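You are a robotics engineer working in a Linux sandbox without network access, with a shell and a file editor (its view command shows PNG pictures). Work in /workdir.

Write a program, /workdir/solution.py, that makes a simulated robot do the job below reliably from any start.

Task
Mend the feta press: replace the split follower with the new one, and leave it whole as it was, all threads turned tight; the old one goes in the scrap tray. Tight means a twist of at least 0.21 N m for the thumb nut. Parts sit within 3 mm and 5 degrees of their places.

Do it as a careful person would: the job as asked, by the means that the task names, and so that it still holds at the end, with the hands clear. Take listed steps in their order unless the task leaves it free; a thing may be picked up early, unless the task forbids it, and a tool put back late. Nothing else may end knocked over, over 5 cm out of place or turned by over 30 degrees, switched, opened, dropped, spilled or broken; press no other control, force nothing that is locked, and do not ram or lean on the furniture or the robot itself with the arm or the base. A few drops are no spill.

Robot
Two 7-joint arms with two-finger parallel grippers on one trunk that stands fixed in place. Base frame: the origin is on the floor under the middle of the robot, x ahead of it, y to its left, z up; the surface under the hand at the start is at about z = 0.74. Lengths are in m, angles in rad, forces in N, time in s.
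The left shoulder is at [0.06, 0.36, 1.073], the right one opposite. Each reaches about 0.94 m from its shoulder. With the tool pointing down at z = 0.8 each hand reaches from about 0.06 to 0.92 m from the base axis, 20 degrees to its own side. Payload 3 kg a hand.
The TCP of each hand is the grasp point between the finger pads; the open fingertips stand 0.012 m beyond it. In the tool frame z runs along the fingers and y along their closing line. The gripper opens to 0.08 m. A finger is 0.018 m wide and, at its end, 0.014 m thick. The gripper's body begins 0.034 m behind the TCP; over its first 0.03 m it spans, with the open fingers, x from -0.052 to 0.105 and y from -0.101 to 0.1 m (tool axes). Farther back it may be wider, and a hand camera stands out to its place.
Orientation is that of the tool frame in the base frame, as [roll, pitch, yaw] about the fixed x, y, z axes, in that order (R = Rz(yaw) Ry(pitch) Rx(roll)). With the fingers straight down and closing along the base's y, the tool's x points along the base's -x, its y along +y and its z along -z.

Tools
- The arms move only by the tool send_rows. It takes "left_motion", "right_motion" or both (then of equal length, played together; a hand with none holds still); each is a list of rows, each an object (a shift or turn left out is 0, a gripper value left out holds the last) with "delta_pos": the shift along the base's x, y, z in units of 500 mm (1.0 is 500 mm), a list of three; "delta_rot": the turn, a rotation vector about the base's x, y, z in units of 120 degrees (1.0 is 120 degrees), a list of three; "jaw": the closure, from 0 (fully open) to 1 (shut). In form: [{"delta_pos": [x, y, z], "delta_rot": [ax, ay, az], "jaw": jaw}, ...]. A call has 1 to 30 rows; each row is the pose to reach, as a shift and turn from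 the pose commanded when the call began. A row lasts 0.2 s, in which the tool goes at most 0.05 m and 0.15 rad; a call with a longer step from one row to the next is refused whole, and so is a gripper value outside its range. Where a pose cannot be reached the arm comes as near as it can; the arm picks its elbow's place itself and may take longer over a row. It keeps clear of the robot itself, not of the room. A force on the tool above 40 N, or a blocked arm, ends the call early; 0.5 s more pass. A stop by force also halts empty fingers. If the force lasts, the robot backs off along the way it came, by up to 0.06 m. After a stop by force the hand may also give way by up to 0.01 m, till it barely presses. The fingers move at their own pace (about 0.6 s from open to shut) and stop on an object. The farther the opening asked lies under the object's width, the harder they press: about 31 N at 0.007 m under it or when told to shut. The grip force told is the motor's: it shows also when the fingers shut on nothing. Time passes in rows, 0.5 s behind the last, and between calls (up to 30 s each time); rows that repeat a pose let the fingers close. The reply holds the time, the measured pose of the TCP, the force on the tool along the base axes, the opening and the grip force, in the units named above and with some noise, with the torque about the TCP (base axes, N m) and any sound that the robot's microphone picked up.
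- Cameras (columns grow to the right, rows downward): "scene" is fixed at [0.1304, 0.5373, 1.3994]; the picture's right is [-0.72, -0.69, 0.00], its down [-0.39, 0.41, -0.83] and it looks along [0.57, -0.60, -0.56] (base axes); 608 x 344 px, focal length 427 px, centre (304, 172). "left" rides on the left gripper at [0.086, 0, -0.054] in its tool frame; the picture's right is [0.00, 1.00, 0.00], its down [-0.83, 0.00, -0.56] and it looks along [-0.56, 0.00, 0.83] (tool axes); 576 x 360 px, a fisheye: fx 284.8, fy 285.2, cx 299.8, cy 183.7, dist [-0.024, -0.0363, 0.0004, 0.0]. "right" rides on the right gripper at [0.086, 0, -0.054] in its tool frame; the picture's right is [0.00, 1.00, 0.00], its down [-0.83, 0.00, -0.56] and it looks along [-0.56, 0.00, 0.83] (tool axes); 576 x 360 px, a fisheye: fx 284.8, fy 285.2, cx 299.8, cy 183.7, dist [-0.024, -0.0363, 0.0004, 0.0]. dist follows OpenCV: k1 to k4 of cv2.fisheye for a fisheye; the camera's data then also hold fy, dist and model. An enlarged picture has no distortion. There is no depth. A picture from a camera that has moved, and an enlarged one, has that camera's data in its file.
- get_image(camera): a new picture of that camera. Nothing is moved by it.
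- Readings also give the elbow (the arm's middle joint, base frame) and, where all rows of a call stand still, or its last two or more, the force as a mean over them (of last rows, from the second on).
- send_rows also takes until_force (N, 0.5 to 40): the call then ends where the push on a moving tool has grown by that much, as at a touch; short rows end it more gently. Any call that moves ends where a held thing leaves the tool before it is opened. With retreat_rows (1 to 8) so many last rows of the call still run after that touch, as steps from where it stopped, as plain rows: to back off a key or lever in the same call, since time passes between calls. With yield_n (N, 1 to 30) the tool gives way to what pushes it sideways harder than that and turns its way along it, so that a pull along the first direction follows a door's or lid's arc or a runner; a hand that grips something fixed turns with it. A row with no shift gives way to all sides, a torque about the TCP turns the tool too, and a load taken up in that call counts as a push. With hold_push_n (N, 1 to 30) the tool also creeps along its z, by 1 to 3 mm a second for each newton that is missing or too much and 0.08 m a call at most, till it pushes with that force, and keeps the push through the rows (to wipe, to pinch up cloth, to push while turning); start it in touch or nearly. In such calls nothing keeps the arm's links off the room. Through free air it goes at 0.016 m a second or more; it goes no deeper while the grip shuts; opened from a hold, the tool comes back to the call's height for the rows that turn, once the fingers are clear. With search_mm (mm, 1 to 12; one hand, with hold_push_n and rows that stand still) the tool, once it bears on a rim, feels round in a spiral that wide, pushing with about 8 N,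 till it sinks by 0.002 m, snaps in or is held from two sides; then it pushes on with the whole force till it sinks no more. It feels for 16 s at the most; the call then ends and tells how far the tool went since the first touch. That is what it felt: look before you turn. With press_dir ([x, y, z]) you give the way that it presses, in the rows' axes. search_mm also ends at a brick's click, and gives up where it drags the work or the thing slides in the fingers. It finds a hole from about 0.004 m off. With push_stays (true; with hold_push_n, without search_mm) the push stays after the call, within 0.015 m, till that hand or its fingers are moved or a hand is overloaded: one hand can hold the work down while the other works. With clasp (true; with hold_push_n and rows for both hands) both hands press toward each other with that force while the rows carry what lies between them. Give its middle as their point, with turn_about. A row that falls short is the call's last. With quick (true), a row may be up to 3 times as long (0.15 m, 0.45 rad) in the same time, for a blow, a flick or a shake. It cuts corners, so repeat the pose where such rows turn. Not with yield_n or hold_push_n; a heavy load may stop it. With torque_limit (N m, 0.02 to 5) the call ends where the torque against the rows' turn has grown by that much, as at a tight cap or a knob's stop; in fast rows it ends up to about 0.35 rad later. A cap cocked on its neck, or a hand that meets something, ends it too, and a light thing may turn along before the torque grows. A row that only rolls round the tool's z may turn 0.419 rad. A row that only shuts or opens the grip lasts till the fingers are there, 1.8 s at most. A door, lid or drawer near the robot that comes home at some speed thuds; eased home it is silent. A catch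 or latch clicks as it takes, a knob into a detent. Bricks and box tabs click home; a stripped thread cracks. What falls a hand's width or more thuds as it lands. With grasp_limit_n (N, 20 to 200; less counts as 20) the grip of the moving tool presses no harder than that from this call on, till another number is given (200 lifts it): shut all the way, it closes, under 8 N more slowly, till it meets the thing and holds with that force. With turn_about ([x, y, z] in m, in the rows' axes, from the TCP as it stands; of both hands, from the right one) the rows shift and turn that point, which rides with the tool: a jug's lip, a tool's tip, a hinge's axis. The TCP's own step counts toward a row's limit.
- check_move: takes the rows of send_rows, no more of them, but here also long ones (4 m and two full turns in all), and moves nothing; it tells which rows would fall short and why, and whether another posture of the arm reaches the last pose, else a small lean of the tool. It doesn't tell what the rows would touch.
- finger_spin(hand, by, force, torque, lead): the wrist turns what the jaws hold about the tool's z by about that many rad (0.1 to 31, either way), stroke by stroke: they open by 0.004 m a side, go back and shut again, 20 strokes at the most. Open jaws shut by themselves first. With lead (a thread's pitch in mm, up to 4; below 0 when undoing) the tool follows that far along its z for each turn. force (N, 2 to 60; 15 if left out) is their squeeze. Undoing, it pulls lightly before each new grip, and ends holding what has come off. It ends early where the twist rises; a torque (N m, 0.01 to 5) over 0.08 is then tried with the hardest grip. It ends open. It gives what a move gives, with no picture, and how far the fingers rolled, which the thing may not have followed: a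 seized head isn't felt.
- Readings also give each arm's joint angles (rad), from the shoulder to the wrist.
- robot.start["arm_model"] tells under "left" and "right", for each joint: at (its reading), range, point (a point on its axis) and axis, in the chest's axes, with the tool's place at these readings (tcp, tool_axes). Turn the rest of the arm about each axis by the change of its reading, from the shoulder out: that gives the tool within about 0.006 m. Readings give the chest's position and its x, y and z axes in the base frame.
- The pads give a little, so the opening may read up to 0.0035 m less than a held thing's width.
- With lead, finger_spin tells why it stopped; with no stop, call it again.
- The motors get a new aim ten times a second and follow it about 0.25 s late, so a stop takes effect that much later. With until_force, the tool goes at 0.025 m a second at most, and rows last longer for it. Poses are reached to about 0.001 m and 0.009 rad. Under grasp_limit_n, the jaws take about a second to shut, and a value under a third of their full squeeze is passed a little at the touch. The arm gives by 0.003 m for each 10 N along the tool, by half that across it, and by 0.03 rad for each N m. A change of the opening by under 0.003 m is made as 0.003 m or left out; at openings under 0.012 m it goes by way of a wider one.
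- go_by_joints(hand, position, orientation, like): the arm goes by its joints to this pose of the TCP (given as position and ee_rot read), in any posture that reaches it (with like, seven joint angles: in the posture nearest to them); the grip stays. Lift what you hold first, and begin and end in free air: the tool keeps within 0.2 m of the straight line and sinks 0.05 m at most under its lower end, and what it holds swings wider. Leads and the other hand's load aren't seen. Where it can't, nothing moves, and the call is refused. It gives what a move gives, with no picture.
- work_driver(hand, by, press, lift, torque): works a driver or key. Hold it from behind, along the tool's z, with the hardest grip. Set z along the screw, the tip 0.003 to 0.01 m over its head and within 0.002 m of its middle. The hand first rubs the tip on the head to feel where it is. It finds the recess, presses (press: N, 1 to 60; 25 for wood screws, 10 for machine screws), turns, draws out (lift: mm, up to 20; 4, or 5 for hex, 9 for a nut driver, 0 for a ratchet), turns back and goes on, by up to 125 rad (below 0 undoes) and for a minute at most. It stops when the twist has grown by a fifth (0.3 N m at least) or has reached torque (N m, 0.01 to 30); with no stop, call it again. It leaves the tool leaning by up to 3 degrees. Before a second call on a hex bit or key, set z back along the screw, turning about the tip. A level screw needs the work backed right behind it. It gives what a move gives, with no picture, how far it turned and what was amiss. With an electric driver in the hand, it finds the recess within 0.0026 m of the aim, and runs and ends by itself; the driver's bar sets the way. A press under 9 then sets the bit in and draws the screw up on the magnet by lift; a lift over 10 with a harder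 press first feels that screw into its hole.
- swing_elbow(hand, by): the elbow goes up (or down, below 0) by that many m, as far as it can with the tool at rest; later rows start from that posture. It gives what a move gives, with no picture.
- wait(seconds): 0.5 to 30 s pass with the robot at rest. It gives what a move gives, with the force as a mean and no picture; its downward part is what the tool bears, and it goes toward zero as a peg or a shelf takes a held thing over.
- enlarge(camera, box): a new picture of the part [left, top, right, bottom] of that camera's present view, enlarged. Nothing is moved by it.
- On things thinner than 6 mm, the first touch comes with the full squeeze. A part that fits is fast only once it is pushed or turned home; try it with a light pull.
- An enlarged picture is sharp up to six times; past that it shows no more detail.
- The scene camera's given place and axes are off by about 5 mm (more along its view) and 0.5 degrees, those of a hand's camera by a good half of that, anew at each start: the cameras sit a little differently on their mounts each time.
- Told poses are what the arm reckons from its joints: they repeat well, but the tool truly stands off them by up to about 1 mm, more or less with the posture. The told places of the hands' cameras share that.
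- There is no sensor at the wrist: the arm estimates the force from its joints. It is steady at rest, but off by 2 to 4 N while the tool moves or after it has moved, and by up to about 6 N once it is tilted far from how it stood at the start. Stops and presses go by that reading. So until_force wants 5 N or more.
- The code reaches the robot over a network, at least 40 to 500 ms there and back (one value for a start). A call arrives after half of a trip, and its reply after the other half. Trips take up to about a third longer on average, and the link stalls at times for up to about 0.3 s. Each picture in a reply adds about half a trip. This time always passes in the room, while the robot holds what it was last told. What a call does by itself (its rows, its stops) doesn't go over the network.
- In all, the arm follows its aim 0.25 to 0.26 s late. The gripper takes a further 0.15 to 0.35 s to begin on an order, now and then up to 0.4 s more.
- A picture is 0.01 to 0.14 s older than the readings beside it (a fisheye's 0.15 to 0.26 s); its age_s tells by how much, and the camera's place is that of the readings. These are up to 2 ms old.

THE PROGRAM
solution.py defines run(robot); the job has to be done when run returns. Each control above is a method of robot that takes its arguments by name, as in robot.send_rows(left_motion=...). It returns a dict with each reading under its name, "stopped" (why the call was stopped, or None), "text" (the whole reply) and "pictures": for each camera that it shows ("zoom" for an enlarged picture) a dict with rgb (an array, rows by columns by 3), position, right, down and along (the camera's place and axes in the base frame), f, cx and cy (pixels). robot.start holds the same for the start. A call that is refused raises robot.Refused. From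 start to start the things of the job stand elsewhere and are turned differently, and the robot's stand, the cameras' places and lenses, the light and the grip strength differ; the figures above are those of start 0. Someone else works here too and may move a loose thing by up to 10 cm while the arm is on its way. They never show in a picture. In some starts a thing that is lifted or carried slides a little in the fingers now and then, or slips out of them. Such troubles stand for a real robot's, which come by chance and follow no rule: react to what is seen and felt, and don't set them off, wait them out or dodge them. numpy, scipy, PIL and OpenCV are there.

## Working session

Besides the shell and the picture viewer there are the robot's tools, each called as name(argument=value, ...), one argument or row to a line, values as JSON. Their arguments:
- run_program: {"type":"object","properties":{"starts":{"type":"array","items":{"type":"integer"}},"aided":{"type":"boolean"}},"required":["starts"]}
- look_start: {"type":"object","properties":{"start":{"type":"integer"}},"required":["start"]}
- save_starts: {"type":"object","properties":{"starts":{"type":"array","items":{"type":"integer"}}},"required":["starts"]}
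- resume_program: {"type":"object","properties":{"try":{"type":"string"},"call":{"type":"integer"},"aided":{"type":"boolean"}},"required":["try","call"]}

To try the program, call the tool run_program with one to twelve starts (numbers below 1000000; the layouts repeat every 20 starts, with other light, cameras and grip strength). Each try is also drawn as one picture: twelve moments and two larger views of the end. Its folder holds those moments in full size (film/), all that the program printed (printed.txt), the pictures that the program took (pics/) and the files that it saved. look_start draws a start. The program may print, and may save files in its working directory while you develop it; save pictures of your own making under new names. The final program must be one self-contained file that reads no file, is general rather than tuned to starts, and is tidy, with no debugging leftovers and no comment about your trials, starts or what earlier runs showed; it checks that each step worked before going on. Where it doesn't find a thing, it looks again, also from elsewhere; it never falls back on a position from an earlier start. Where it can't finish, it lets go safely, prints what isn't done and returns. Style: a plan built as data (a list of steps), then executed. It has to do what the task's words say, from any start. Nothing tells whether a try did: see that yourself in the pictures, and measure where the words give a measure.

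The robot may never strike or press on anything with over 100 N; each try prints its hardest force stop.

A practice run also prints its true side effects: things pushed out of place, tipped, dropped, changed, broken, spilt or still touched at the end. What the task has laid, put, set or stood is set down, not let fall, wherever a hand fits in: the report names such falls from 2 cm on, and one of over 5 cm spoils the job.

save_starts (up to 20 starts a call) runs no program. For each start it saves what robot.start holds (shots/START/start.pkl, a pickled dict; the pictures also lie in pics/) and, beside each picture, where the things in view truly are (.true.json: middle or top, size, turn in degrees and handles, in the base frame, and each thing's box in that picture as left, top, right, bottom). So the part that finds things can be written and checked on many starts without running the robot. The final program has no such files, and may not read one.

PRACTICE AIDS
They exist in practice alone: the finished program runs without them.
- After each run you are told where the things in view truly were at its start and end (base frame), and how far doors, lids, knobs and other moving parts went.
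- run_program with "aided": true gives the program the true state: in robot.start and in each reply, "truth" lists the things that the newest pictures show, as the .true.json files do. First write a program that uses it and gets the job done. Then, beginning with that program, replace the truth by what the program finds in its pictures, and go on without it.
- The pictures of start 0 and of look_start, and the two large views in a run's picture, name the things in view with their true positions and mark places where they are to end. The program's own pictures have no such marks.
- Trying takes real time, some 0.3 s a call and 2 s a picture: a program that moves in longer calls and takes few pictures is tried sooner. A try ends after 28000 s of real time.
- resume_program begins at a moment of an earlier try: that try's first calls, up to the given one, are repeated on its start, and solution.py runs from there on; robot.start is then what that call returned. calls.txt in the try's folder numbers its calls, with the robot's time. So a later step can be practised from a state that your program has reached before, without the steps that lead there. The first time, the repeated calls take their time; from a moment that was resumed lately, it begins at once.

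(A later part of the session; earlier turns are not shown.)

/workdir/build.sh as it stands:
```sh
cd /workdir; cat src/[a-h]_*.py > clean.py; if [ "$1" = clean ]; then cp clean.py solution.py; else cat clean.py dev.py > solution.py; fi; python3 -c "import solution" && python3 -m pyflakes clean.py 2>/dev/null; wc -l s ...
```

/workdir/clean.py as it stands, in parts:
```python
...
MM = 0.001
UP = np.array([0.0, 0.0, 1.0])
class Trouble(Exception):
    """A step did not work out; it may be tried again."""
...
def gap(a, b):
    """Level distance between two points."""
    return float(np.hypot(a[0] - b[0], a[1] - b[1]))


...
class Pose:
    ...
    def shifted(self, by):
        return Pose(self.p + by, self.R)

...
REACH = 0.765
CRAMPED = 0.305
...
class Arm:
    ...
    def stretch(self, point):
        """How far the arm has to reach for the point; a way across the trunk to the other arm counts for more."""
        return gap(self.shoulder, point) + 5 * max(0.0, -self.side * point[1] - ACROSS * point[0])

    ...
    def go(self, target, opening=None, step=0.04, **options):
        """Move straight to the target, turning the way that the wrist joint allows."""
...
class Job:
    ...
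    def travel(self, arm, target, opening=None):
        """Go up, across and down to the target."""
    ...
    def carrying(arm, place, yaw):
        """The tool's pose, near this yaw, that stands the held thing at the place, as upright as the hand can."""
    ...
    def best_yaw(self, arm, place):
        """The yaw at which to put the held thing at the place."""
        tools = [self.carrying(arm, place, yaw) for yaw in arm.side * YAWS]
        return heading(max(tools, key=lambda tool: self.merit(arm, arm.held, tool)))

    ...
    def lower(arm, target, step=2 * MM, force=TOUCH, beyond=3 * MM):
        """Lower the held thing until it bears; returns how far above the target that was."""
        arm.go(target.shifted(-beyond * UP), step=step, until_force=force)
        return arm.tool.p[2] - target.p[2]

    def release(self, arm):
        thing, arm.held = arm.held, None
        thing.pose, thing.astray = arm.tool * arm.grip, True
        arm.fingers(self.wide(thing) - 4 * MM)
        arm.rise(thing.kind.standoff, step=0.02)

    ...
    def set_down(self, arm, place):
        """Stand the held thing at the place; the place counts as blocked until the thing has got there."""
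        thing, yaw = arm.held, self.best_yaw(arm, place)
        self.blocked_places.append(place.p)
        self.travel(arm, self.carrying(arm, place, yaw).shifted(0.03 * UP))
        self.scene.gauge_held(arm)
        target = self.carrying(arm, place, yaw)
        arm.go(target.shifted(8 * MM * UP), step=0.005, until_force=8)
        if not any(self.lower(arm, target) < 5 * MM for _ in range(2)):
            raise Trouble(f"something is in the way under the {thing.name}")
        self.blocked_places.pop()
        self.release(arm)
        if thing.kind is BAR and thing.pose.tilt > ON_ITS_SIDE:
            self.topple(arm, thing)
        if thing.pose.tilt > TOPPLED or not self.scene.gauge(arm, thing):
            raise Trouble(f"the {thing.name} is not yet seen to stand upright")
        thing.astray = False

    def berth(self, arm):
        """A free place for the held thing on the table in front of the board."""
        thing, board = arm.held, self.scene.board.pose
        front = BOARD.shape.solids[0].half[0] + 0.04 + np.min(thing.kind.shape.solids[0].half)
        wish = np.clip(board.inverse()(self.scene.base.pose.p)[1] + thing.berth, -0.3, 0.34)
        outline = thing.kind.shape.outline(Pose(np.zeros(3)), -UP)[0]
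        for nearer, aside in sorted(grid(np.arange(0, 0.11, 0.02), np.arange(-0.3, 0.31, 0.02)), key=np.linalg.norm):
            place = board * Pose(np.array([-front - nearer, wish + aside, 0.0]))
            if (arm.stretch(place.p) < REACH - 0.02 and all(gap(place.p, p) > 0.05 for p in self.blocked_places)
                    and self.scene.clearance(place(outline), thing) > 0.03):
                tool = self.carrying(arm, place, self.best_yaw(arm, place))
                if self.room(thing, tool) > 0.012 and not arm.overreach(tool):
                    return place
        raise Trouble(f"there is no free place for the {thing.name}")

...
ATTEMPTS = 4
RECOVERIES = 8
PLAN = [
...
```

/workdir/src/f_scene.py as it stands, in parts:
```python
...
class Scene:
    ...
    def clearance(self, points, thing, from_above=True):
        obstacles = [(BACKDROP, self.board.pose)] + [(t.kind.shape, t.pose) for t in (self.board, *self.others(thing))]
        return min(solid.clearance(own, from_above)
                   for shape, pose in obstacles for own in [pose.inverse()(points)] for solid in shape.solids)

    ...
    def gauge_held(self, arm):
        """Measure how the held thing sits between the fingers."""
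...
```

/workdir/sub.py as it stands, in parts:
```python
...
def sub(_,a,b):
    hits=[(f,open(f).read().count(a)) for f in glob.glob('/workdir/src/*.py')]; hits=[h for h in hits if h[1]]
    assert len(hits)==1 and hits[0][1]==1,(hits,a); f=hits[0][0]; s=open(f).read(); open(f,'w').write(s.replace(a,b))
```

```bash
cd /workdir; cat sub.py; cp -r src src_v9; cat > p59.py <<'EOF'
from sub import sub
sub('', '''        """Stand the held thing at the place; the place counts as blocked until the thing has got there."""
        thing, yaw = arm.held, self.best_yaw(arm, place)
        self.blocked_places.append(place.p)
        self.travel(arm, self.carrying(arm, place, yaw).shifted(0.03 * UP))
        self.scene.gauge_held(arm)
        target = self.carrying(arm, place, yaw)
        arm.go(target.shifted(8 * MM * UP), step=0.005, until_force=8)
        if not any(self.lower(arm, target) < 5 * MM for _ in range(2)):
            raise Trouble(f"something is in the way under the {thing.name}")
        self.blocked_places.pop()
        self.release(arm)
''', '''        """Stand the held thing at the place; where the hand cannot get it there, the place counts as blocked."""
        thing, yaw = arm.held, self.best_yaw(arm, place)
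        try:
            self.travel(arm, self.carrying(arm, place, yaw).shifted(0.03 * UP))
            self.scene.gauge_held(arm)
            target = self.carrying(arm, place, yaw)
            arm.go(target.shifted(8 * MM * UP), step=0.005, until_force=8)
            if not any(self.lower(arm, target) < 5 * MM for _ in range(2)):
                raise Trouble(f"something is in the way under the {thing.name}")
        except Trouble:
            if arm.held:
                self.blocked_places.append(place.p)
            raise
        self.release(arm)
''')
sub('', '''            if (arm.stretch(place.p) < REACH - 0.02 and all(gap(place.p, p) > 0.05 for p in self.blocked_places)
                    and self.scene.clearance(place(outline), thing) > 0.03):
''', '''            if (CRAMPED + 0.02 < arm.stretch(place.p) < REACH - 0.02
                    and all(gap(place.p, blocked) > 0.05 for blocked in self.blocked_places)
                    and self.scene.clearance(place(outline), thing) > 0.03):
''')
EOF
PYTHONPATH=. python3 p59.py; sh build.sh; cat fake.py | tail -60
```

```text
import glob
def sub(_,a,b):
    hits=[(f,open(f).read().count(a)) for f in glob.glob('/workdir/src/*.py')]; hits=[h for h in hits if h[1]]
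    assert len(hits)==1 and hits[0][1]==1,(hits,a); f=hits[0][0]; s=open(f).read(); open(f,'w').write(s.replace(a,b))
1729 solution.py
            for h in SIDES: o.update({h+'_position':s.tool[h].p.copy(),h+'_ee_rot':Rotation.from_matrix(s.tool[h].R).as_euler('xyz'),h+'_grip_width':s.w[h],h+'_grip_force':30*(s.w[h]<.001 or bool(s.held[h])),h+'_joint angles':[0]*6+[s.j7[h]],h+'_wrist_torque':[0,0,s.tz],h+'_force':[0,0,s.fz]})
            return o
        def wait(s,seconds): s.t+=seconds; return s.rep()
        def send_rows(s,until_force=None,torque_limit=None,grasp_limit_n=None,**kw):
            (k,rows),=kw.items(); h=k[:-7]; T0=s.tool[h]; assert 1<=len(rows)<=30,len(rows); s.t+=.8; s.calls+=1
            for r in rows:
                s.t+=.2
                if 'jaw' in r:
                    n=s.held[h]
                    if n and W[n].tilt>.1:
                        t=sc.parts[n]; a=W[n].R[:,2]; tip=0 if W[n].tilt<.74 else np.pi/2 if W[n].tilt<1.97 else np.pi
                        print('  let go at tilt %.0f -> %.0f'%(np.degrees(W[n].tilt),np.degrees(tip)))
                        W[n]=t.kind.resting(at_height(W[n].p,sc.floor(W[n].p,t)),turn(np.arctan2(a[1],a[0]))@spin([0,tip,0]))
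                    s.t+=.5; s.w[h]=.08*(1-r['jaw']); s.held[h]=None; s.tz=0
                    if r['jaw']==1:
                        for n,t in sc.parts.items():
                            if np.linalg.norm(W[n](t.kind.grip*UP)-s.tool[h].p)<(.004 if W[n].tilt<.1 and s.tool[h].tilt>3 else .016): s.held[h]=n; s.g=s.tool[h].inverse()*W[n]; s.w[h]=t.kind.height if abs(s.g.R[1,2])>.7 else t.kind.width
                T=Pose(T0.p+np.array(r.get('delta_pos',[0,0,0]))*.5,spin(np.array(r.get('delta_rot',[0,0,0]))*np.radians(120))@T0.R)
                d=rotvec(T.R@s.tool[h].R.T); dp=T.p-s.tool[h].p
                assert np.linalg.norm(dp)<=.05 and np.linalg.norm(d)<=(.419 if np.hypot(*dp[:2])<1e-4 else .15),(dp,d)
                assert gap(T.p,[.06,.36*SIDES[h]])<.79,(h,T.p)
                assert T(hand_points(s.w[h]))[:,2].min()>.7365,('table',T(hand_points(s.w[h]))[:,2].min())
                n=s.held[h]
                if n:
                    P=T*s.g; t=sc.parts[n]; seat=(base*Pose(t.seat)).p; s.fz=0
                    if t.kind is NUT and gap(P.p,seat)<.003 and abs(d[2])>.02 and P.p[2]<seat[2]+.012:
                        z=W[n].p[2]+d[2]*PITCH/2/np.pi; W[n]=Pose(at_height(seat,np.clip(z,seat[2],seat[2]+.007))); s.g=T.inverse()*W[n]
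                        if z<seat[2]:
                            s.tz=.5; s.w[h]+=.0005
                            if torque_limit: return s.rep('torque')
                    elif t.kind is NUT and gap(P.p,seat)<.003 and W[n].p[2]<seat[2]+.00699: s.fz=-10*(P.p[2]>W[n].p[2]+.002)
                    else:
                        fl=seat[2]+.007*(t.kind is NUT) if gap(P.p,seat)<.003 else sc.floor(P.p,t) if P.p[2]<.8 else 0
                        low=P.p[2]-t.kind.shape.depth(P.R)
                        if low<fl-.0015 and dp[2]<0: s.tool[h]=T.shifted((fl-low)*UP); W[n]=s.tool[h]*s.g; return s.rep('force')
                        W[n]=P
                        if t.kind is FOLLOWER and P.p[2]<.8 and .0011<gap(P.p,W['hoop'].p)<.01:
                            e=at_height(P.p-W['hoop'].p,0); W['hoop']=W['hoop'].shifted(e*(1-.0011/np.linalg.norm(e))); print('hoop dragged',np.round((W['hoop'].p-base.p)*1000,1),end='')
                        if slip and slip[0][0]==n and P.p[2]>.93 and np.hypot(*dp[:2])>.01:
                            _,off,a,tip=slip.pop(0); p=base([*off,0]); W[n]=t.kind.resting(at_height(p,sc.floor(p,t)),turn(a)@spin([0,tip,0])); s.held[h]=None; s.w[h]=0; s.tool[h]=T; return s.rep('left')
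                s.j7[h]+=d[2]*SIDES[h]; assert -3.6<s.j7[h]<2.05,s.j7
                s.tool[h]=T
            return s.rep()
    rob=R()
    def measure(s,arm,thing,guesses,*a,**k):
        rob.t+=.5; rob.pics+=1; s.screens(arm,thing)
        cam=arm.tool*arm.camera
        return (View({**arm.lens,'position':cam.p,**dict(zip(('right','down','along'),cam.R.T))},arm.mount),Fit(W[thing.name],.9,.9)) if min(np.linalg.norm(W[thing.name].p-g.p) for g in guesses)<.02 else None
    W['hoop']=W['hoop'].shifted(np.array([hoopoff,0,0]))
    def seek(s,arm,thing,*a,**k): s.put(thing,W[thing.name]); return True
    Scene.measure=measure; Scene.seek=seek
    _rel=Job.release
    def sd2(s,arm,place):
        print(arm.hand[0],arm.held.name[:9],np.round(place.p[:2],2).tolist(),'y%.1f l%.1f>y%.1f'%(arm.yaw,np.pi-arm.aim.tilt,s.best_yaw(arm,place)),end='; '); _sd(s,arm,place)
    Job.set_down=sd2; t0=time.time()
    run(rob); print('t',round(rob.t),'calls',rob.calls,'pics',rob.pics,'cpu %.0f'%(time.time()-t0),[float(np.round(np.linalg.norm(W[n].p-(base*Pose(t.seat)).p)*1000,1)) for n,t in sc.parts.items()])
if __name__=='__main__':
    trial(.648,-.005,.638,-.045,-.17,None,.0009); trial(.571,.09,.6,.16,.2,[('left nut',(-.1,.15),1,np.pi),('right spacer',(-.15,-.1),.3,np.pi/2)])
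    trial(.584,-.148,.575,-.124,.3,[('left nut',(-.05,.075),1,0),('right nut',(-.085,0),0,0),('crossbar',(-.2,0),1,0),('new follower',(-.15,-.2),2,np.pi/2)])
    trial(.677,-.02,.69,.03,-.4,[('left nut',(0.0,.13),1,np.pi),('right nut',(.09,-.06),2,np.pi/2)]); trial(.59,.069,.55,.136,-.4)
```

```bash
cd /workdir; time python3 fake.py 2>&1 | cut -c1-900; sh build.sh clean; awk 'length>120' solution.py; cmp solution.py clean.py && echo same; grep -n "open(\|import\|print" solution.py
```

```text
l left nut [0.46, 0.2] y-0.1 l0.0>y0.0; r right nut [0.46, -0.28] y0.1 l0.0>y-0.0; r right spa [0.47, -0.2] y0.0 l0.0>y-0.0; l left spac [0.47, 0.12] y0.0 l0.0>y0.0; r crossbar [0.46, -0.04] y1.4 l0.0>y1.6; l split fol [0.69, 0.26] y0.0 l0.0>y0.0; The press has its new follower and is tight again; the split one is in the scrap tray.
t 1056 calls 481 pics 151 cpu 18 [304.6, 0.9, 0.0, 0.0, 0.0, 0.0, 0.0]
l left nut [0.39, 0.4] y-0.1 l0.0>y0.0; Trouble: the left nut has slipped from the left hand
l left nut [0.39, 0.4] y-2.6 l0.9>y-1.1;   let go at tilt 100 -> 90
Trouble: the left nut is not yet seen to stand upright
l left nut [0.39, 0.4] y-1.1 l0.8>y-2.0;   let go at tilt 18 -> 0
Trouble: the left nut is not yet seen to stand upright
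l left nut [0.39, 0.4] y0.0 l0.0>y0.0; l right nut [0.39, -0.08] y-0.0 l0.0>y0.0; l right spa [0.39, 0.0] y0.0 l0.0>y0.0; Trouble: the right spacer has slipped from the left hand
l right spa [0.39, 0.0] y0.3 l0.5>y0.0;   let go at tilt 36 -> 0
Trouble: the right spacer is not yet seen to stand upright
l right spa [0.39, 0.0] y0.0 l0.0>y0.0; l left spac [0.39, 0.32] y0.0 l0.0>y0.0; l crossbar [0.39, 0.16] y-1.4 l0.0>y-1.6; l split fol [0.61, 0.35] y0.0 l0.0>y0.3; The press has its new follower and is tight again; the split one is in the scrap tray.
t 1246 calls 559 pics 179 cpu 50 [191.0, 0.0, 0.0, 0.0, 0.0, 0.0, 0.0]
r left nut [0.4, 0.12] y0.1 l0.0>y-0.0; Trouble: the left nut has slipped from the right hand
r left nut [0.4, 0.12] y-0.2 l0.2>y-0.0; r right nut [0.4, -0.36] y0.1 l0.0>y-0.0; Trouble: the right nut has slipped from the right hand
r right nut [0.4, -0.36] y0.3 l0.5>y2.1; r right spa [0.4, -0.28] y0.0 l0.0>y-0.0; r left spac [0.4, 0.04] y0.0 l0.0>y-0.0; r crossbar [0.4, -0.12] y1.9 l0.0>y1.6; Trouble: the crossbar has slipped from the right hand
r crossbar [0.4, -0.12] y-0.6 l0.0>y1.6; l split fol [0.62, 0.11] y0.0 l0.0>y0.0; Trouble: the new follower has slipped from the right hand
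r new follo [0.37, -0.46] y2.0 l1.1>y0.9; The press has its new follower and is tight again; the split one is in the scrap tray.
t 1221 calls 546 pics 178 cpu 35 [241.6, 0.0, 0.0, 0.0, 0.0, 0.0, 0.0]
l left nut [0.49, 0.27] y-0.1 l0.0>y0.0; Trouble: the left nut has slipped from the left hand
Trouble: the fingers missed the left nut
Trouble: the fingers missed the left nut
Trouble: the fingers missed the left nut
Trouble: the fingers missed the left nut
Trouble: the fingers missed the left nut
l left nut [0.49, 0.27] y-1.5 l0.2>y0.0;   let go at tilt 123 -> 180
Trouble: the left nut is not yet seen to stand upright
l left nut [0.49, 0.27] y-1.3 l0.8>y0.0;   let go at tilt 108 -> 90
Trouble: the left nut is not yet seen to stand upright
l left nut [0.49, 0.27] y0.0 l0.7>y0.0;   let go at tilt 27 -> 0
Trouble: the left nut is not yet seen to stand upright
Not done: unscrew the left thumb nut; unscrew the right thumb nut; take off the right spacer; take off the left spacer; take off the crossbar; put the split follower in the scrap tray; put the new follower in the hoop; centre the follower and the hoop on the base; put the crossbar back; put the left spacer back; put the right spacer back; screw on the right thumb nut; screw on the left thumb nut; tighten the left thumb nut; tighten the right thumb nut; take the hands away.
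t 514 calls 196 pics 73 cpu 63 [0.0, 251.1, 0.0, 0.0, 324.5, 0.0, 0.0]
l left nut [0.4, 0.38] y-0.1 l0.0>y0.0; l right nut [0.4, -0.1] y-0.1 l0.0>y0.0; l right spa [0.41, -0.02] y0.0 l0.0>y0.0; l left spac [0.41, 0.3] y0.0 l0.0>y0.0; l crossbar [0.38, 0.14] y-2.0 l0.0>y-1.6; l split fol [0.63, 0.33] y0.0 l0.0>y0.0; The press has its new follower and is tight again; the split one is in the scrap tray.
t 1031 calls 475 pics 151 cpu 15 [209.5, 0.0, 0.0, 0.0, 0.0, 0.0, 0.0]
1624 solution.py
same
7:from dataclasses import dataclass, field, replace
8:from functools import cached_property
10:import cv2
11:import numpy as np
12:from scipy.spatial.transform import Rotation
116:        """Level distances of the points from the solid's footprint, below 0 inside it."""
1603:        print(f"Trouble: {trouble}")
1622:            print("Not done: " + "; ".join(step[0] for step in PLAN[index:]) + ".")
1624:    print("The press has its new follower and is tight again; the split one is in the scrap tray.")
real	3m1.143s
user	3m1.212s
sys	0m0.069s
```

```bash
cd /workdir; sed -i 's/^RECOVERIES = 8/RECOVERIES = 12/' src/h_plan.py; sh build.sh clean; cmp solution.py clean.py && echo same; cp -r src src_v10; python3 -c "import solution; print(len(solution.PLAN))"
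```

```text
1624 solution.py
same
19
```

run_program(
  starts=[52,53,54,55,60,61,62,63,64,65,66,67],
)

```text
start 52: the program ran to its end; ended at 1344 s after 845 calls; force stops 0; side effects: none; picture: runs/025_start52/film.png
truly, at the start (base frame, m): press base middle [0.604, 0.161, 0.828], turned -83.0 degrees; cheese hoop middle [0.604, 0.161, 0.799], turned -83.0 degrees; new follower middle [0.659, -0.058, 0.794], turned -10.0 degrees; crossbar middle [0.604, 0.161, 0.867], turned -83.0 degrees; nylon spacer middle [0.595, 0.236, 0.885], turned -83.0 degrees; nylon spacer middle [0.613, 0.087, 0.885], turned -83.0 degrees; thumb nut middle [0.595, 0.236, 0.903], turned -83.0 degrees; thumb nut middle [0.613, 0.087, 0.903], turned -83.0 degrees; split follower middle [0.604, 0.161, 0.814], turned -83.0 degrees; feta scrap top [0.591, 0.347, 0.753], turned -85.0 degrees; scrap tray middle [0.591, 0.347, 0.761], turned -85.0 degrees; press leaflet middle [0.847, 0.002, 0.873], turned -90.0 degrees; press board middle [0.571, 0.09, 0.744], turned -85.0 degrees
truly, at the end (base frame, m): press base middle [0.6, 0.16, 0.828], turned -85.0 degrees; cheese hoop middle [0.601, 0.159, 0.799], turned -85.0 degrees; new follower middle [0.6, 0.159, 0.814], turned -45.0 degrees; crossbar middle [0.6, 0.159, 0.867], turned -85.0 degrees; nylon spacer middle [0.593, 0.234, 0.884], turned -69.0 degrees; nylon spacer middle [0.607, 0.085, 0.885], turned -84.0 degrees; thumb nut middle [0.593, 0.235, 0.902], turned -97.0 degrees; thumb nut middle [0.607, 0.085, 0.903], turned -139.0 degrees; split follower middle [0.59, 0.346, 0.798], turned -78.0 degrees; feta scrap top [0.591, 0.347, 0.753], turned -85.0 degrees; scrap tray middle [0.591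, 0.347, 0.761], turned -85.0 degrees; red t-shirt middle [0.668, -0.465, 0.772], its own corners (two of the hem, then the upper outer ends) [[0.589, -0.47, 0.741], [0.661, -0.461, 0.741], [0.718, -0.564, 0.741], [0.613, -0.389, 0.741]], the middle of its top edge [0.752, -0.488, 0.745], 20% lying open
The press has its new follower and is tight again; the split one is in the scrap tray.

start 53: the program ran to its end; ended at 1182 s after 735 calls; force stops 0; side effects: none; picture: runs/025_start53/film.png
truly, at the start (base frame, m): press base middle [0.575, 0.132, 0.828], turned -89.0 degrees; cheese hoop middle [0.575, 0.132, 0.799], turned -89.0 degrees; new follower middle [0.595, -0.114, 0.794], turned 36.0 degrees; crossbar middle [0.575, 0.132, 0.867], turned -89.0 degrees; nylon spacer middle [0.573, 0.207, 0.885], turned -89.0 degrees; nylon spacer middle [0.577, 0.057, 0.885], turned -89.0 degrees; thumb nut middle [0.573, 0.207, 0.903], turned -89.0 degrees; thumb nut middle [0.577, 0.057, 0.903], turned -89.0 degrees; split follower middle [0.575, 0.132, 0.814], turned -89.0 degrees; feta scrap top [0.635, 0.356, 0.753], turned -90.0 degrees; scrap tray middle [0.635, 0.356, 0.761], turned -90.0 degrees; press leaflet middle [0.856, 0.052, 0.873], turned -88.0 degrees; press board middle [0.594, 0.102, 0.744], turned -90.0 degrees
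truly, at the end (base frame, m): press base middle [0.572, 0.134, 0.828], turned -87.0 degrees; cheese hoop middle [0.572, 0.134, 0.799], turned -87.0 degrees; new follower middle [0.572, 0.134, 0.814], turned -3.0 degrees; crossbar middle [0.573, 0.133, 0.867], turned -87.0 degrees; nylon spacer middle [0.569, 0.209, 0.885], turned -83.0 degrees; nylon spacer middle [0.577, 0.059, 0.885], turned -85.0 degrees; thumb nut middle [0.568, 0.208, 0.903], turned 36.0 degrees; thumb nut middle [0.576, 0.059, 0.903], turned 40.0 degrees; split follower middle [0.634, 0.355, 0.798], turned -49.0 degrees; feta scrap top [0.635, 0.356, 0.753], turned -90.0 degrees; red t-shirt middle [0.668, -0.465, 0.772], its own corners (two of the hem, then the upper outer ends) [[0.589, -0.47, 0.741], [0.661, -0.461, 0.741], [0.718, -0.564, 0.741], [0.613, -0.389, 0.741]], the middle of its top edge [0.752, -0.488, 0.745], 20% lying open; scrap tray middle [0.635, 0.356, 0.761], turned -90.0 degrees
The press has its new follower and is tight again; the split one is in the scrap tray.

start 54: the program ran to its end; ended at 1517 s after 808 calls; force stops 0; side effects: none; picture: runs/025_start54/film.png
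truly, at the start (base frame, m): press base middle [0.61, 0.01, 0.828], turned -99.0 degrees; cheese hoop middle [0.61, 0.01, 0.799], turned -99.0 degrees; new follower middle [0.545, -0.248, 0.794], turned 81.0 degrees; crossbar middle [0.61, 0.01, 0.867], turned -99.0 degrees; nylon spacer middle [0.621, 0.084, 0.885], turned -99.0 degrees; nylon spacer middle [0.599, -0.064, 0.885], turned -99.0 degrees; thumb nut middle [0.621, 0.084, 0.903], turned -99.0 degrees; thumb nut middle [0.599, -0.064, 0.903], turned -99.0 degrees; split follower middle [0.61, 0.01, 0.814], turned -99.0 degrees; feta scrap top [0.629, 0.208, 0.753], turned -89.0 degrees; scrap tray middle [0.629, 0.208, 0.761], turned -89.0 degrees; press board middle [0.595, -0.048, 0.744], turned -89.0 degrees
truly, at the end (base frame, m): press base middle [0.61, 0.009, 0.828], turned -99.0 degrees; cheese hoop middle [0.61, 0.007, 0.799], turned -99.0 degrees; new follower middle [0.61, 0.008, 0.814], turned 116.0 degrees; crossbar middle [0.61, 0.008, 0.867], turned -99.0 degrees; nylon spacer middle [0.623, 0.082, 0.885], turned -80.0 degrees; nylon spacer middle [0.598, -0.066, 0.885], turned -99.0 degrees; thumb nut middle [0.623, 0.082, 0.903], turned 14.0 degrees; thumb nut middle [0.598, -0.065, 0.903], turned 119.0 degrees; split follower middle [0.627, 0.207, 0.798], turned -111.0 degrees; feta scrap top [0.629, 0.208, 0.753], turned -89.0 degrees; red t-shirt middle [0.668, -0.516, 0.772], its own corners (two of the hem, then the upper outer ends) [[0.589, -0.52, 0.741], [0.661, -0.512, 0.741], [0.717, -0.614, 0.741], [0.613, -0.439, 0.741]], the middle of its top edge [0.752, -0.538, 0.745], 20% lying open; scrap tray middle [0.629, 0.208, 0.761], turned -89.0 degrees
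The press has its new follower and is tight again; the split one is in the scrap tray.

start 55: the program ran to its end; ended at 1055 s after 775 calls; force stops 0; side effects: none; picture: runs/025_start55/film.png
truly, at the start (base frame, m): press base middle [0.579, -0.124, 0.828], turned -104.0 degrees; cheese hoop middle [0.579, -0.124, 0.799], turned -104.0 degrees; new follower middle [0.59, -0.341, 0.794], turned -154.0 degrees; crossbar middle [0.579, -0.124, 0.867], turned -104.0 degrees; nylon spacer middle [0.597, -0.052, 0.885], turned -104.0 degrees; nylon spacer middle [0.561, -0.197, 0.885], turned -104.0 degrees; thumb nut middle [0.597, -0.052, 0.903], turned -104.0 degrees; thumb nut middle [0.561, -0.197, 0.903], turned -104.0 degrees; split follower middle [0.579, -0.124, 0.814], turned -104.0 degrees; feta scrap top [0.615, 0.108, 0.753], turned -88.0 degrees; scrap tray middle [0.615, 0.108, 0.761], turned -88.0 degrees; red t-shirt middle [0.668, -0.615, 0.772], its own corners (two of the hem, then the upper outer ends) [[0.589, -0.62, 0.741], [0.661, -0.611, 0.741], [0.718, -0.714, 0.741], [0.613, -0.539, 0.741]], the middle of its top edge [0.752, -0.638, 0.745], 20% lying open; press board middle [0.584, -0.148, 0.744], turned -88.0 degrees; press leaflet middle [0.849, -0.125, 0.873], turned -93.0 degrees
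truly, at the end (base frame, m): press base middle [0.566, -0.12, 0.828], turned -102.0 degrees; cheese hoop middle [0.565, -0.119, 0.799], turned -102.0 degrees; new follower middle [0.566, -0.12, 0.814], turned -123.0 degrees; crossbar middle [0.565, -0.12, 0.867], turned -102.0 degrees; nylon spacer middle [0.582, -0.047, 0.885], turned -91.0 degrees; nylon spacer middle [0.55, -0.194, 0.885], turned -124.0 degrees; thumb nut middle [0.581, -0.046, 0.903], turned -8.0 degrees; thumb nut middle [0.55, -0.193, 0.903], turned 97.0 degrees; split follower middle [0.613, 0.106, 0.798], turned -133.0 degrees; feta scrap top [0.615, 0.108, 0.753], turned -88.0 degrees; red t-shirt middle [0.668, -0.615, 0.772], its own corners (two of the hem, then the upper outer ends) [[0.589, -0.62, 0.741], [0.661, -0.611, 0.741], [0.718, -0.714, 0.741], [0.613, -0.539, 0.741]], the middle of its top edge [0.752, -0.638, 0.745], 20% lying open
The press has its new follower and is tight again; the split one is in the scrap tray.

start 60: the program ran to its end; ended at 1355 s after 822 calls; force stops 0; side effects: none; picture: runs/025_start60/film.png
truly, at the start (base frame, m): press base middle [0.636, -0.04, 0.828], turned -100.0 degrees; cheese hoop middle [0.636, -0.04, 0.799], turned -100.0 degrees; new follower middle [0.684, -0.253, 0.794], turned 167.0 degrees; crossbar middle [0.636, -0.04, 0.867], turned -100.0 degrees; nylon spacer middle [0.649, 0.034, 0.885], turned -100.0 degrees; nylon spacer middle [0.624, -0.114, 0.885], turned -100.0 degrees; thumb nut middle [0.649, 0.034, 0.903], turned -100.0 degrees; thumb nut middle [0.624, -0.114, 0.903], turned -100.0 degrees; split follower middle [0.636, -0.04, 0.814], turned -100.0 degrees; feta scrap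 top [0.687, 0.25, 0.753], turned -90.0 degrees; scrap tray middle [0.687, 0.25, 0.761], turned -90.0 degrees; red t-shirt middle [0.718, -0.566, 0.772], its own corners (two of the hem, then the upper outer ends) [[0.639, -0.57, 0.741], [0.711, -0.562, 0.741], [0.767, -0.664, 0.741], [0.663, -0.489, 0.741]], the middle of its top edge [0.802, -0.588, 0.745], 20% lying open; press board middle [0.648, -0.005, 0.744], turned -90.0 degrees
truly, at the end (base frame, m): press base middle [0.634, -0.042, 0.828], turned -100.0 degrees; cheese hoop middle [0.634, -0.042, 0.799], turned -100.0 degrees; new follower middle [0.633, -0.042, 0.814], turned -158.0 degrees; crossbar middle [0.634, -0.043, 0.867], turned -100.0 degrees; nylon spacer middle [0.647, 0.032, 0.884], turned -82.0 degrees; nylon spacer middle [0.621, -0.116, 0.885], turned -102.0 degrees; thumb nut middle [0.647, 0.032, 0.902], turned -82.0 degrees; thumb nut middle [0.621, -0.116, 0.903], turned 101.0 degrees; split follower middle [0.686, 0.249, 0.798], turned -135.0 degrees; feta scrap top [0.688, 0.25, 0.753], turned -90.0 degrees; red t-shirt middle [0.718, -0.566, 0.772], its own corners (two of the hem, then the upper outer ends) [[0.639, -0.57, 0.741], [0.711, -0.562, 0.741], [0.767, -0.664, 0.741], [0.663, -0.489, 0.741]], the middle of its top edge [0.802, -0.588, 0.745], 20% lying open; scrap tray middle [0.688, 0.25, 0.761], turned -90.0 degrees
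The press has its new follower and is tight again; the split one is in the scrap tray.

start 61: the program ran to its end; ended at 1135 s after 819 calls; force stops 0; side effects: none; picture: runs/025_start61/film.png
truly, at the start (base frame, m): press base middle [0.55, 0.136, 0.828], turned -89.0 degrees; cheese hoop middle [0.55, 0.136, 0.799], turned -89.0 degrees; new follower middle [0.574, -0.155, 0.794], turned -120.0 degrees; crossbar middle [0.55, 0.136, 0.867], turned -89.0 degrees; nylon spacer middle [0.549, 0.211, 0.885], turned -89.0 degrees; nylon spacer middle [0.551, 0.061, 0.885], turned -89.0 degrees; thumb nut middle [0.549, 0.211, 0.903], turned -89.0 degrees; thumb nut middle [0.551, 0.061, 0.903], turned -89.0 degrees; split follower middle [0.55, 0.136, 0.814], turned -89.0 degrees; feta scrap top [0.632, 0.324, 0.753], turned -90.0 degrees; scrap tray middle [0.632, 0.324, 0.761], turned -90.0 degrees; press board middle [0.59, 0.069, 0.744], turned -90.0 degrees
truly, at the end (base frame, m): press base middle [0.548, 0.135, 0.828], turned -90.0 degrees; cheese hoop middle [0.548, 0.134, 0.799], turned -90.0 degrees; new follower middle [0.548, 0.135, 0.814], turned -161.0 degrees; crossbar middle [0.548, 0.134, 0.867], turned -91.0 degrees; nylon spacer middle [0.548, 0.211, 0.884], turned -69.0 degrees; nylon spacer middle [0.547, 0.06, 0.886], turned -90.0 degrees; thumb nut middle [0.547, 0.21, 0.902], turned -112.0 degrees; thumb nut middle [0.548, 0.06, 0.904], turned -78.0 degrees; split follower middle [0.631, 0.323, 0.798], turned -49.0 degrees; feta scrap top [0.632, 0.324, 0.753], turned -90.0 degrees; red t-shirt middle [0.668, -0.416, 0.772], its own corners (two of the hem, then the upper outer ends) [[0.589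, -0.42, 0.741], [0.661, -0.412, 0.741], [0.717, -0.514, 0.741], [0.613, -0.339, 0.741]], the middle of its top edge [0.752, -0.438, 0.745], 20% lying open; scrap tray middle [0.632, 0.324, 0.761], turned -90.0 degrees
The press has its new follower and is tight again; the split one is in the scrap tray.

start 62: the program ran to its end; ended at 1137 s after 802 calls; force stops 0; side effects: none; picture: runs/025_start62/film.png
truly, at the start (base frame, m): press base middle [0.689, 0.029, 0.828], turned -95.0 degrees; cheese hoop middle [0.689, 0.029, 0.799], turned -95.0 degrees; new follower middle [0.678, -0.21, 0.794], turned 14.0 degrees; crossbar middle [0.689, 0.029, 0.867], turned -95.0 degrees; nylon spacer middle [0.695, 0.104, 0.885], turned -95.0 degrees; nylon spacer middle [0.683, -0.046, 0.885], turned -95.0 degrees; thumb nut middle [0.695, 0.104, 0.903], turned -95.0 degrees; thumb nut middle [0.683, -0.046, 0.903], turned -95.0 degrees; split follower middle [0.689, 0.029, 0.814], turned -95.0 degrees; feta scrap top [0.709, 0.235, 0.753], turned -88.0 degrees; scrap tray middle [0.709, 0.235, 0.761], turned -88.0 degrees
truly, at the end (base frame, m): press base middle [0.682, 0.029, 0.828], turned -96.0 degrees; cheese hoop middle [0.682, 0.03, 0.799], turned -96.0 degrees; new follower middle [0.682, 0.029, 0.814], turned 54.0 degrees; crossbar middle [0.682, 0.029, 0.867], turned -96.0 degrees; nylon spacer middle [0.689, 0.104, 0.885], turned -83.0 degrees; nylon spacer middle [0.674, -0.045, 0.885], turned -119.0 degrees; thumb nut middle [0.69, 0.104, 0.903], turned -41.0 degrees; thumb nut middle [0.674, -0.045, 0.903], turned 59.0 degrees; split follower middle [0.707, 0.233, 0.798], turned -136.0 degrees; feta scrap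 top [0.709, 0.235, 0.753], turned -88.0 degrees; red t-shirt middle [0.768, -0.515, 0.772], its own corners (two of the hem, then the upper outer ends) [[0.689, -0.52, 0.741], [0.761, -0.511, 0.741], [0.818, -0.614, 0.741], [0.713, -0.439, 0.741]], the middle of its top edge [0.852, -0.538, 0.745], 20% lying open
The press has its new follower and is tight again; the split one is in the scrap tray.

start 63: the program ran to its end; ended at 1180 s after 842 calls; force stops 0; side effects: none; picture: runs/025_start63/film.png
truly, at the start (base frame, m): press base middle [0.651, 0.048, 0.828], turned -100.0 degrees; cheese hoop middle [0.651, 0.048, 0.799], turned -100.0 degrees; new follower middle [0.633, -0.145, 0.794], turned 31.0 degrees; crossbar middle [0.651, 0.048, 0.867], turned -100.0 degrees; nylon spacer middle [0.664, 0.122, 0.885], turned -100.0 degrees; nylon spacer middle [0.638, -0.026, 0.885], turned -100.0 degrees; thumb nut middle [0.664, 0.122, 0.903], turned -100.0 degrees; thumb nut middle [0.638, -0.026, 0.903], turned -100.0 degrees; split follower middle [0.651, 0.048, 0.814], turned -100.0 degrees; feta scrap top [0.648, 0.3, 0.753], turned -86.0 degrees; scrap tray middle [0.648, 0.3, 0.761], turned -86.0 degrees; red t-shirt middle [0.718, -0.465, 0.772], its own corners (two of the hem, then the upper outer ends) [[0.639, -0.47, 0.741], [0.711, -0.461, 0.741], [0.768, -0.564, 0.741], [0.663, -0.389, 0.741]], the middle of its top edge [0.802, -0.488, 0.745], 20% lying open; press board middle [0.624, 0.043, 0.744], turned -86.0 degrees
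truly, at the end (base frame, m): press base middle [0.65, 0.048, 0.828], turned -101.0 degrees; cheese hoop middle [0.65, 0.049, 0.799], turned -101.0 degrees; new follower middle [0.65, 0.049, 0.814], turned 44.0 degrees; crossbar middle [0.65, 0.048, 0.867], turned -100.0 degrees; nylon spacer middle [0.663, 0.122, 0.885], turned -66.0 degrees; nylon spacer middle [0.636, -0.026, 0.885], turned -99.0 degrees; thumb nut middle [0.664, 0.122, 0.903], turned 1.0 degrees; thumb nut middle [0.636, -0.026, 0.903], turned -149.0 degrees; split follower middle [0.647, 0.298, 0.798], turned -136.0 degrees; feta scrap top [0.648, 0.3, 0.753], turned -86.0 degrees; scrap tray middle [0.648, 0.3, 0.761], turned -86.0 degrees; red t-shirt middle [0.718, -0.465, 0.772], its own corners (two of the hem, then the upper outer ends) [[0.639, -0.47, 0.741], [0.711, -0.461, 0.741], [0.768, -0.564, 0.741], [0.663, -0.389, 0.741]], the middle of its top edge [0.802, -0.488, 0.745], 20% lying open
Trouble: the left nut has slipped from the left hand
The press has its new follower and is tight again; the split one is in the scrap tray.

start 64: the program ran to its end; ended at 1190 s after 776 calls; force stops 0; side effects: none; picture: runs/025_start64/film.png
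truly, at the start (base frame, m): press base middle [0.623, 0.015, 0.828], turned -74.0 degrees; cheese hoop middle [0.623, 0.015, 0.799], turned -74.0 degrees; new follower middle [0.642, -0.184, 0.794], turned -40.0 degrees; crossbar middle [0.623, 0.015, 0.867], turned -74.0 degrees; nylon spacer middle [0.603, 0.088, 0.885], turned -74.0 degrees; nylon spacer middle [0.643, -0.057, 0.885], turned -74.0 degrees; thumb nut middle [0.603, 0.088, 0.903], turned -74.0 degrees; thumb nut middle [0.643, -0.057, 0.903], turned -74.0 degrees; split follower middle [0.623, 0.015, 0.814], turned -74.0 degrees; feta scrap top [0.68, 0.228, 0.753], turned -90.0 degrees; press board middle [0.638, -0.027, 0.744], turned -90.0 degrees; scrap tray middle [0.68, 0.228, 0.761], turned -90.0 degrees; red t-shirt middle [0.718, -0.515, 0.772], its own corners (two of the hem, then the upper outer ends) [[0.639, -0.52, 0.741], [0.711, -0.511, 0.741], [0.768, -0.614, 0.741], [0.663, -0.439, 0.741]], the middle of its top edge [0.802, -0.538, 0.745], 20% lying open; press leaflet middle [0.898, -0.008, 0.873], turned -94.0 degrees
truly, at the end (base frame, m): press base middle [0.621, 0.013, 0.828], turned -77.0 degrees; cheese hoop middle [0.621, 0.011, 0.799], turned -77.0 degrees; new follower middle [0.621, 0.012, 0.814], turned -62.0 degrees; crossbar middle [0.621, 0.012, 0.867], turned -76.0 degrees; nylon spacer middle [0.603, 0.085, 0.885], turned -68.0 degrees; nylon spacer middle [0.639, -0.061, 0.885], turned -75.0 degrees; thumb nut middle [0.604, 0.086, 0.903], turned -17.0 degrees; thumb nut middle [0.639, -0.06, 0.903], turned 16.0 degrees; split follower middle [0.679, 0.227, 0.798], turned -47.0 degrees; feta scrap top [0.68, 0.227, 0.753], turned -90.0 degrees;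 red t-shirt middle [0.718, -0.515, 0.772], its own corners (two of the hem, then the upper outer ends) [[0.639, -0.52, 0.741], [0.711, -0.511, 0.741], [0.768, -0.614, 0.741], [0.663, -0.439, 0.741]], the middle of its top edge [0.802, -0.538, 0.745], 20% lying open
The press has its new follower and is tight again; the split one is in the scrap tray.

start 65: the program ran to its end; ended at 1396 s after 835 calls; force stops 0; side effects: none; picture: runs/025_start65/film.png
truly, at the start (base frame, m): press base middle [0.58, -0.038, 0.828], turned -73.0 degrees; cheese hoop middle [0.58, -0.038, 0.799], turned -73.0 degrees; new follower middle [0.572, -0.277, 0.794], turned 63.0 degrees; crossbar middle [0.58, -0.038, 0.867], turned -73.0 degrees; nylon spacer middle [0.558, 0.034, 0.885], turned -73.0 degrees; nylon spacer middle [0.601, -0.11, 0.885], turned -73.0 degrees; thumb nut middle [0.558, 0.034, 0.903], turned -73.0 degrees; thumb nut middle [0.601, -0.11, 0.903], turned -73.0 degrees; split follower middle [0.58, -0.038, 0.814], turned -73.0 degrees; feta scrap top [0.628, 0.169, 0.753], turned -89.0 degrees; scrap tray middle [0.628, 0.169, 0.761], turned -89.0 degrees
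truly, at the end (base frame, m): press base middle [0.578, -0.042, 0.828], turned -74.0 degrees; cheese hoop middle [0.577, -0.042, 0.799], turned -74.0 degrees; new follower middle [0.577, -0.041, 0.814], turned 34.0 degrees; crossbar middle [0.578, -0.042, 0.867], turned -74.0 degrees; nylon spacer middle [0.557, 0.03, 0.885], turned -68.0 degrees; nylon spacer middle [0.599, -0.114, 0.885], turned -69.0 degrees; thumb nut middle [0.557, 0.031, 0.903], turned -144.0 degrees; thumb nut middle [0.598, -0.114, 0.903], turned 39.0 degrees; split follower middle [0.627, 0.17, 0.798], turned -51.0 degrees; feta scrap top [0.628, 0.169, 0.753], turned -89.0 degrees; red t-shirt middle [0.668, -0.566, 0.772], its own corners (two of the hem, then the upper outer ends) [[0.589, -0.57, 0.741], [0.661, -0.562, 0.741], [0.717, -0.664, 0.741], [0.613, -0.489, 0.741]], the middle of its top edge [0.752, -0.588, 0.745], 20% lying open
The press has its new follower and is tight again; the split one is in the scrap tray.

start 66: the program ran to its end; ended at 1188 s after 819 calls; force stops 0; side effects: none; picture: runs/025_start66/film.png
truly, at the start (base frame, m): press base middle [0.607, 0.071, 0.828], turned -92.0 degrees; cheese hoop middle [0.607, 0.071, 0.799], turned -92.0 degrees; new follower middle [0.546, -0.175, 0.794], turned -69.0 degrees; crossbar middle [0.607, 0.071, 0.867], turned -92.0 degrees; nylon spacer middle [0.61, 0.146, 0.885], turned -92.0 degrees; nylon spacer middle [0.604, -0.004, 0.885], turned -92.0 degrees; thumb nut middle [0.61, 0.146, 0.903], turned -92.0 degrees; thumb nut middle [0.604, -0.004, 0.903], turned -92.0 degrees; split follower middle [0.607, 0.071, 0.814], turned -92.0 degrees; feta scrap top [0.631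, 0.261, 0.753], turned -89.0 degrees; scrap tray middle [0.631, 0.261, 0.761], turned -89.0 degrees
truly, at the end (base frame, m): press base middle [0.609, 0.069, 0.828], turned -96.0 degrees; cheese hoop middle [0.609, 0.069, 0.799], turned -95.0 degrees; new follower middle [0.608, 0.068, 0.814], turned -32.0 degrees; crossbar middle [0.607, 0.069, 0.867], turned -96.0 degrees; nylon spacer middle [0.614, 0.144, 0.885], turned -86.0 degrees; nylon spacer middle [0.599, -0.006, 0.885], turned -94.0 degrees; thumb nut middle [0.616, 0.143, 0.903], turned 121.0 degrees; thumb nut middle [0.601, -0.006, 0.903], turned -27.0 degrees; split follower middle [0.63, 0.259, 0.798], turned -116.0 degrees; feta scrap top [0.632, 0.261, 0.753], turned -89.0 degrees; red t-shirt middle [0.668, -0.516, 0.772], its own corners (two of the hem, then the upper outer ends) [[0.589, -0.52, 0.741], [0.661, -0.512, 0.741], [0.717, -0.614, 0.741], [0.613, -0.439, 0.741]], the middle of its top edge [0.752, -0.538, 0.745], 20% lying open; scrap tray middle [0.632, 0.261, 0.761], turned -89.0 degrees
Trouble: the right nut has slipped from the right hand
Trouble: the right nut has slipped from the right hand
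The press has its new follower and is tight again; the split one is in the scrap tray.

start 67: the program ran to its end; ended at 1400 s after 791 calls; force stops 0; side effects: none; picture: runs/025_start67/film.png
truly, at the start (base frame, m): press base middle [0.604, -0.05, 0.828], turned -70.0 degrees; cheese hoop middle [0.604, -0.05, 0.799], turned -70.0 degrees; new follower middle [0.56, -0.232, 0.794], turned 1.0 degrees; crossbar middle [0.604, -0.05, 0.867], turned -70.0 degrees; nylon spacer middle [0.578, 0.021, 0.885], turned -70.0 degrees; nylon spacer middle [0.629, -0.12, 0.885], turned -70.0 degrees; thumb nut middle [0.578, 0.021, 0.903], turned -70.0 degrees; thumb nut middle [0.629, -0.12, 0.903], turned -70.0 degrees; split follower middle [0.604, -0.05, 0.814], turned -70.0 degrees; feta scrap top [0.636, 0.218, 0.753], turned -89.0 degrees; press board middle [0.599, -0.038, 0.744], turned -89.0 degrees; scrap tray middle [0.636, 0.218, 0.761], turned -89.0 degrees; press leaflet middle [0.859, 0.026, 0.873], turned -88.0 degrees
truly, at the end (base frame, m): press base middle [0.6, -0.05, 0.828], turned -70.0 degrees; cheese hoop middle [0.601, -0.049, 0.799], turned -70.0 degrees; new follower middle [0.6, -0.05, 0.814], turned -22.0 degrees; crossbar middle [0.6, -0.05, 0.867], turned -70.0 degrees; nylon spacer middle [0.575, 0.021, 0.884], turned -67.0 degrees; nylon spacer middle [0.625, -0.12, 0.885], turned -69.0 degrees; thumb nut middle [0.575, 0.021, 0.902], turned -31.0 degrees; thumb nut middle [0.625, -0.12, 0.903], turned 133.0 degrees; split follower middle [0.634, 0.215, 0.798], turned -48.0 degrees; feta scrap top [0.635, 0.218, 0.753], turned -89.0 degrees; red t-shirt middle [0.668, -0.516, 0.772], its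 own corners (two of the hem, then the upper outer ends) [[0.589, -0.52, 0.741], [0.661, -0.512, 0.741], [0.717, -0.614, 0.741], [0.613, -0.439, 0.741]], the middle of its top edge [0.752, -0.538, 0.745], 20% lying open; scrap tray middle [0.635, 0.218, 0.761], turned -89.0 degrees
The press has its new follower and is tight again; the split one is in the scrap tray.
```

```bash
cd /workdir; cmp solution.py clean.py && echo "solution is the clean build"; ls runs/025_start61 runs/025_start61/film; ls runs/025_start61/pics | wc -l; tail -45 runs/025_start61/calls.txt | cut -c1-260; for s in 52 53 54 55 60 61 62 63 64 65 66 67; do echo "== $s"; cat runs/025_start$s/printed.txt; done; cat res.py | head -40
```

```text
solution is the clean build
runs/025_start61:
calls.txt
film
film.png
pics
printed.txt
solution.py

runs/025_start61/film:
00_0s.png
01_48s.png
02_87s.png
03_126s.png
04_182s.png
05_257s.png
06_397s.png
07_551s.png
08_732s.png
09_861s.png
10_1005s.png
11_1135s.png
338
775 1086.8 s send_rows
776 1087.0 s enlarge
777 1088.6 s send_rows
778 1088.7 s enlarge
779 1091.6 s send_rows
780 1091.8 s enlarge
781 1093.0 s send_rows
782 1094.1 s send_rows
783 1095.2 s send_rows
784 1096.4 s send_rows
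785 1096.6 s enlarge
786 1097.9 s wait
787 1099.1 s wait
788 1100.2 s wait
789 1102.0 s send_rows
790 1102.8 s send_rows
791 1103.7 s send_rows
792 1104.6 s send_rows
793 1105.4 s send_rows
794 1106.3 s send_rows
795 1107.1 s send_rows
796 1108.0 s send_rows
797 1108.8 s send_rows
798 1109.7 s send_rows
799 1110.6 s send_rows
800 1111.8 s send_rows
801 1113.0 s wait
802 1114.1 s wait
803 1115.3 s wait
804 1116.3 s send_rows
805 1116.5 s enlarge
806 1117.9 s wait
807 1119.0 s wait
808 1120.2 s wait
809 1121.9 s send_rows
810 1122.8 s send_rows
811 1123.6 s send_rows
812 1124.5 s send_rows
813 1125.7 s send_rows
814 1126.9 s wait
815 1128.0 s wait
816 1129.2 s wait
817 1130.5 s send_rows
818 1131.5 s send_rows
819 1134.6 s send_rows
== 52
The press has its new follower and is tight again; the split one is in the scrap tray.
== 53
The press has its new follower and is tight again; the split one is in the scrap tray.
== 54
The press has its new follower and is tight again; the split one is in the scrap tray.
== 55
The press has its new follower and is tight again; the split one is in the scrap tray.
== 60
The press has its new follower and is tight again; the split one is in the scrap tray.
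== 61
The press has its new follower and is tight again; the split one is in the scrap tray.
== 62
The press has its new follower and is tight again; the split one is in the scrap tray.
== 63
Trouble: the left nut has slipped from the left hand
The press has its new follower and is tight again; the split one is in the scrap tray.
== 64
The press has its new follower and is tight again; the split one is in the scrap tray.
== 65
The press has its new follower and is tight again; the split one is in the scrap tray.
== 66
Trouble: the right nut has slipped from the right hand
Trouble: the right nut has slipped from the right hand
The press has its new follower and is tight again; the split one is in the scrap tray.
== 67
The press has its new follower and is tight again; the split one is in the scrap tray.


def run(robot):
    import pickle
    st = pickle.load(open('/workdir/shots/125/start.pkl', 'rb'))
    now = robot.start
    class Rb:
        Refused = robot.Refused
        start = {**st, **{k: v for k, v in now.items() if k != 'pictures' and 'joint' not in k}}
        def __getattr__(s, k): return getattr(robot, k)
    job = Job(Rb()); sc = job.scene
    for a in job.arms.values():
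        t = Pose(np.array(st[a.hand + '_position']), Rotation.from_euler('xyz', st[a.hand + '_ee_rot']).as_matrix())
        a.camera = t.inverse() * View(a.lens).camera
    job.arms['right'].mount = np.array([2.6, 2.9, 1.7, 5.7, 2.8, 1.9]) / 1000
    job.arms['left'].mount = np.array([-2.6, 2.7, -0.4, 6.7, -4.7, -1.4]) / 1000
    d = pickle.load(open('/workdir/runs/019_start125/087_r_seek_crossbar.pkl', 'rb'))
    al = {t.name: t for t in [sc.board, sc.base, sc.tray, sc.hoop, *sc.studs.values(), *sc.parts.values()]}
    for n, (p, R, s) in d['things'].items(): al[n].pose = Pose(p, R); al[n].seated = s
    sc.bar.astray = sc.bar.fell = True; job.arm = job.arms['right']
    print([attempt(robot, job.recover) for _ in range(4)])
```

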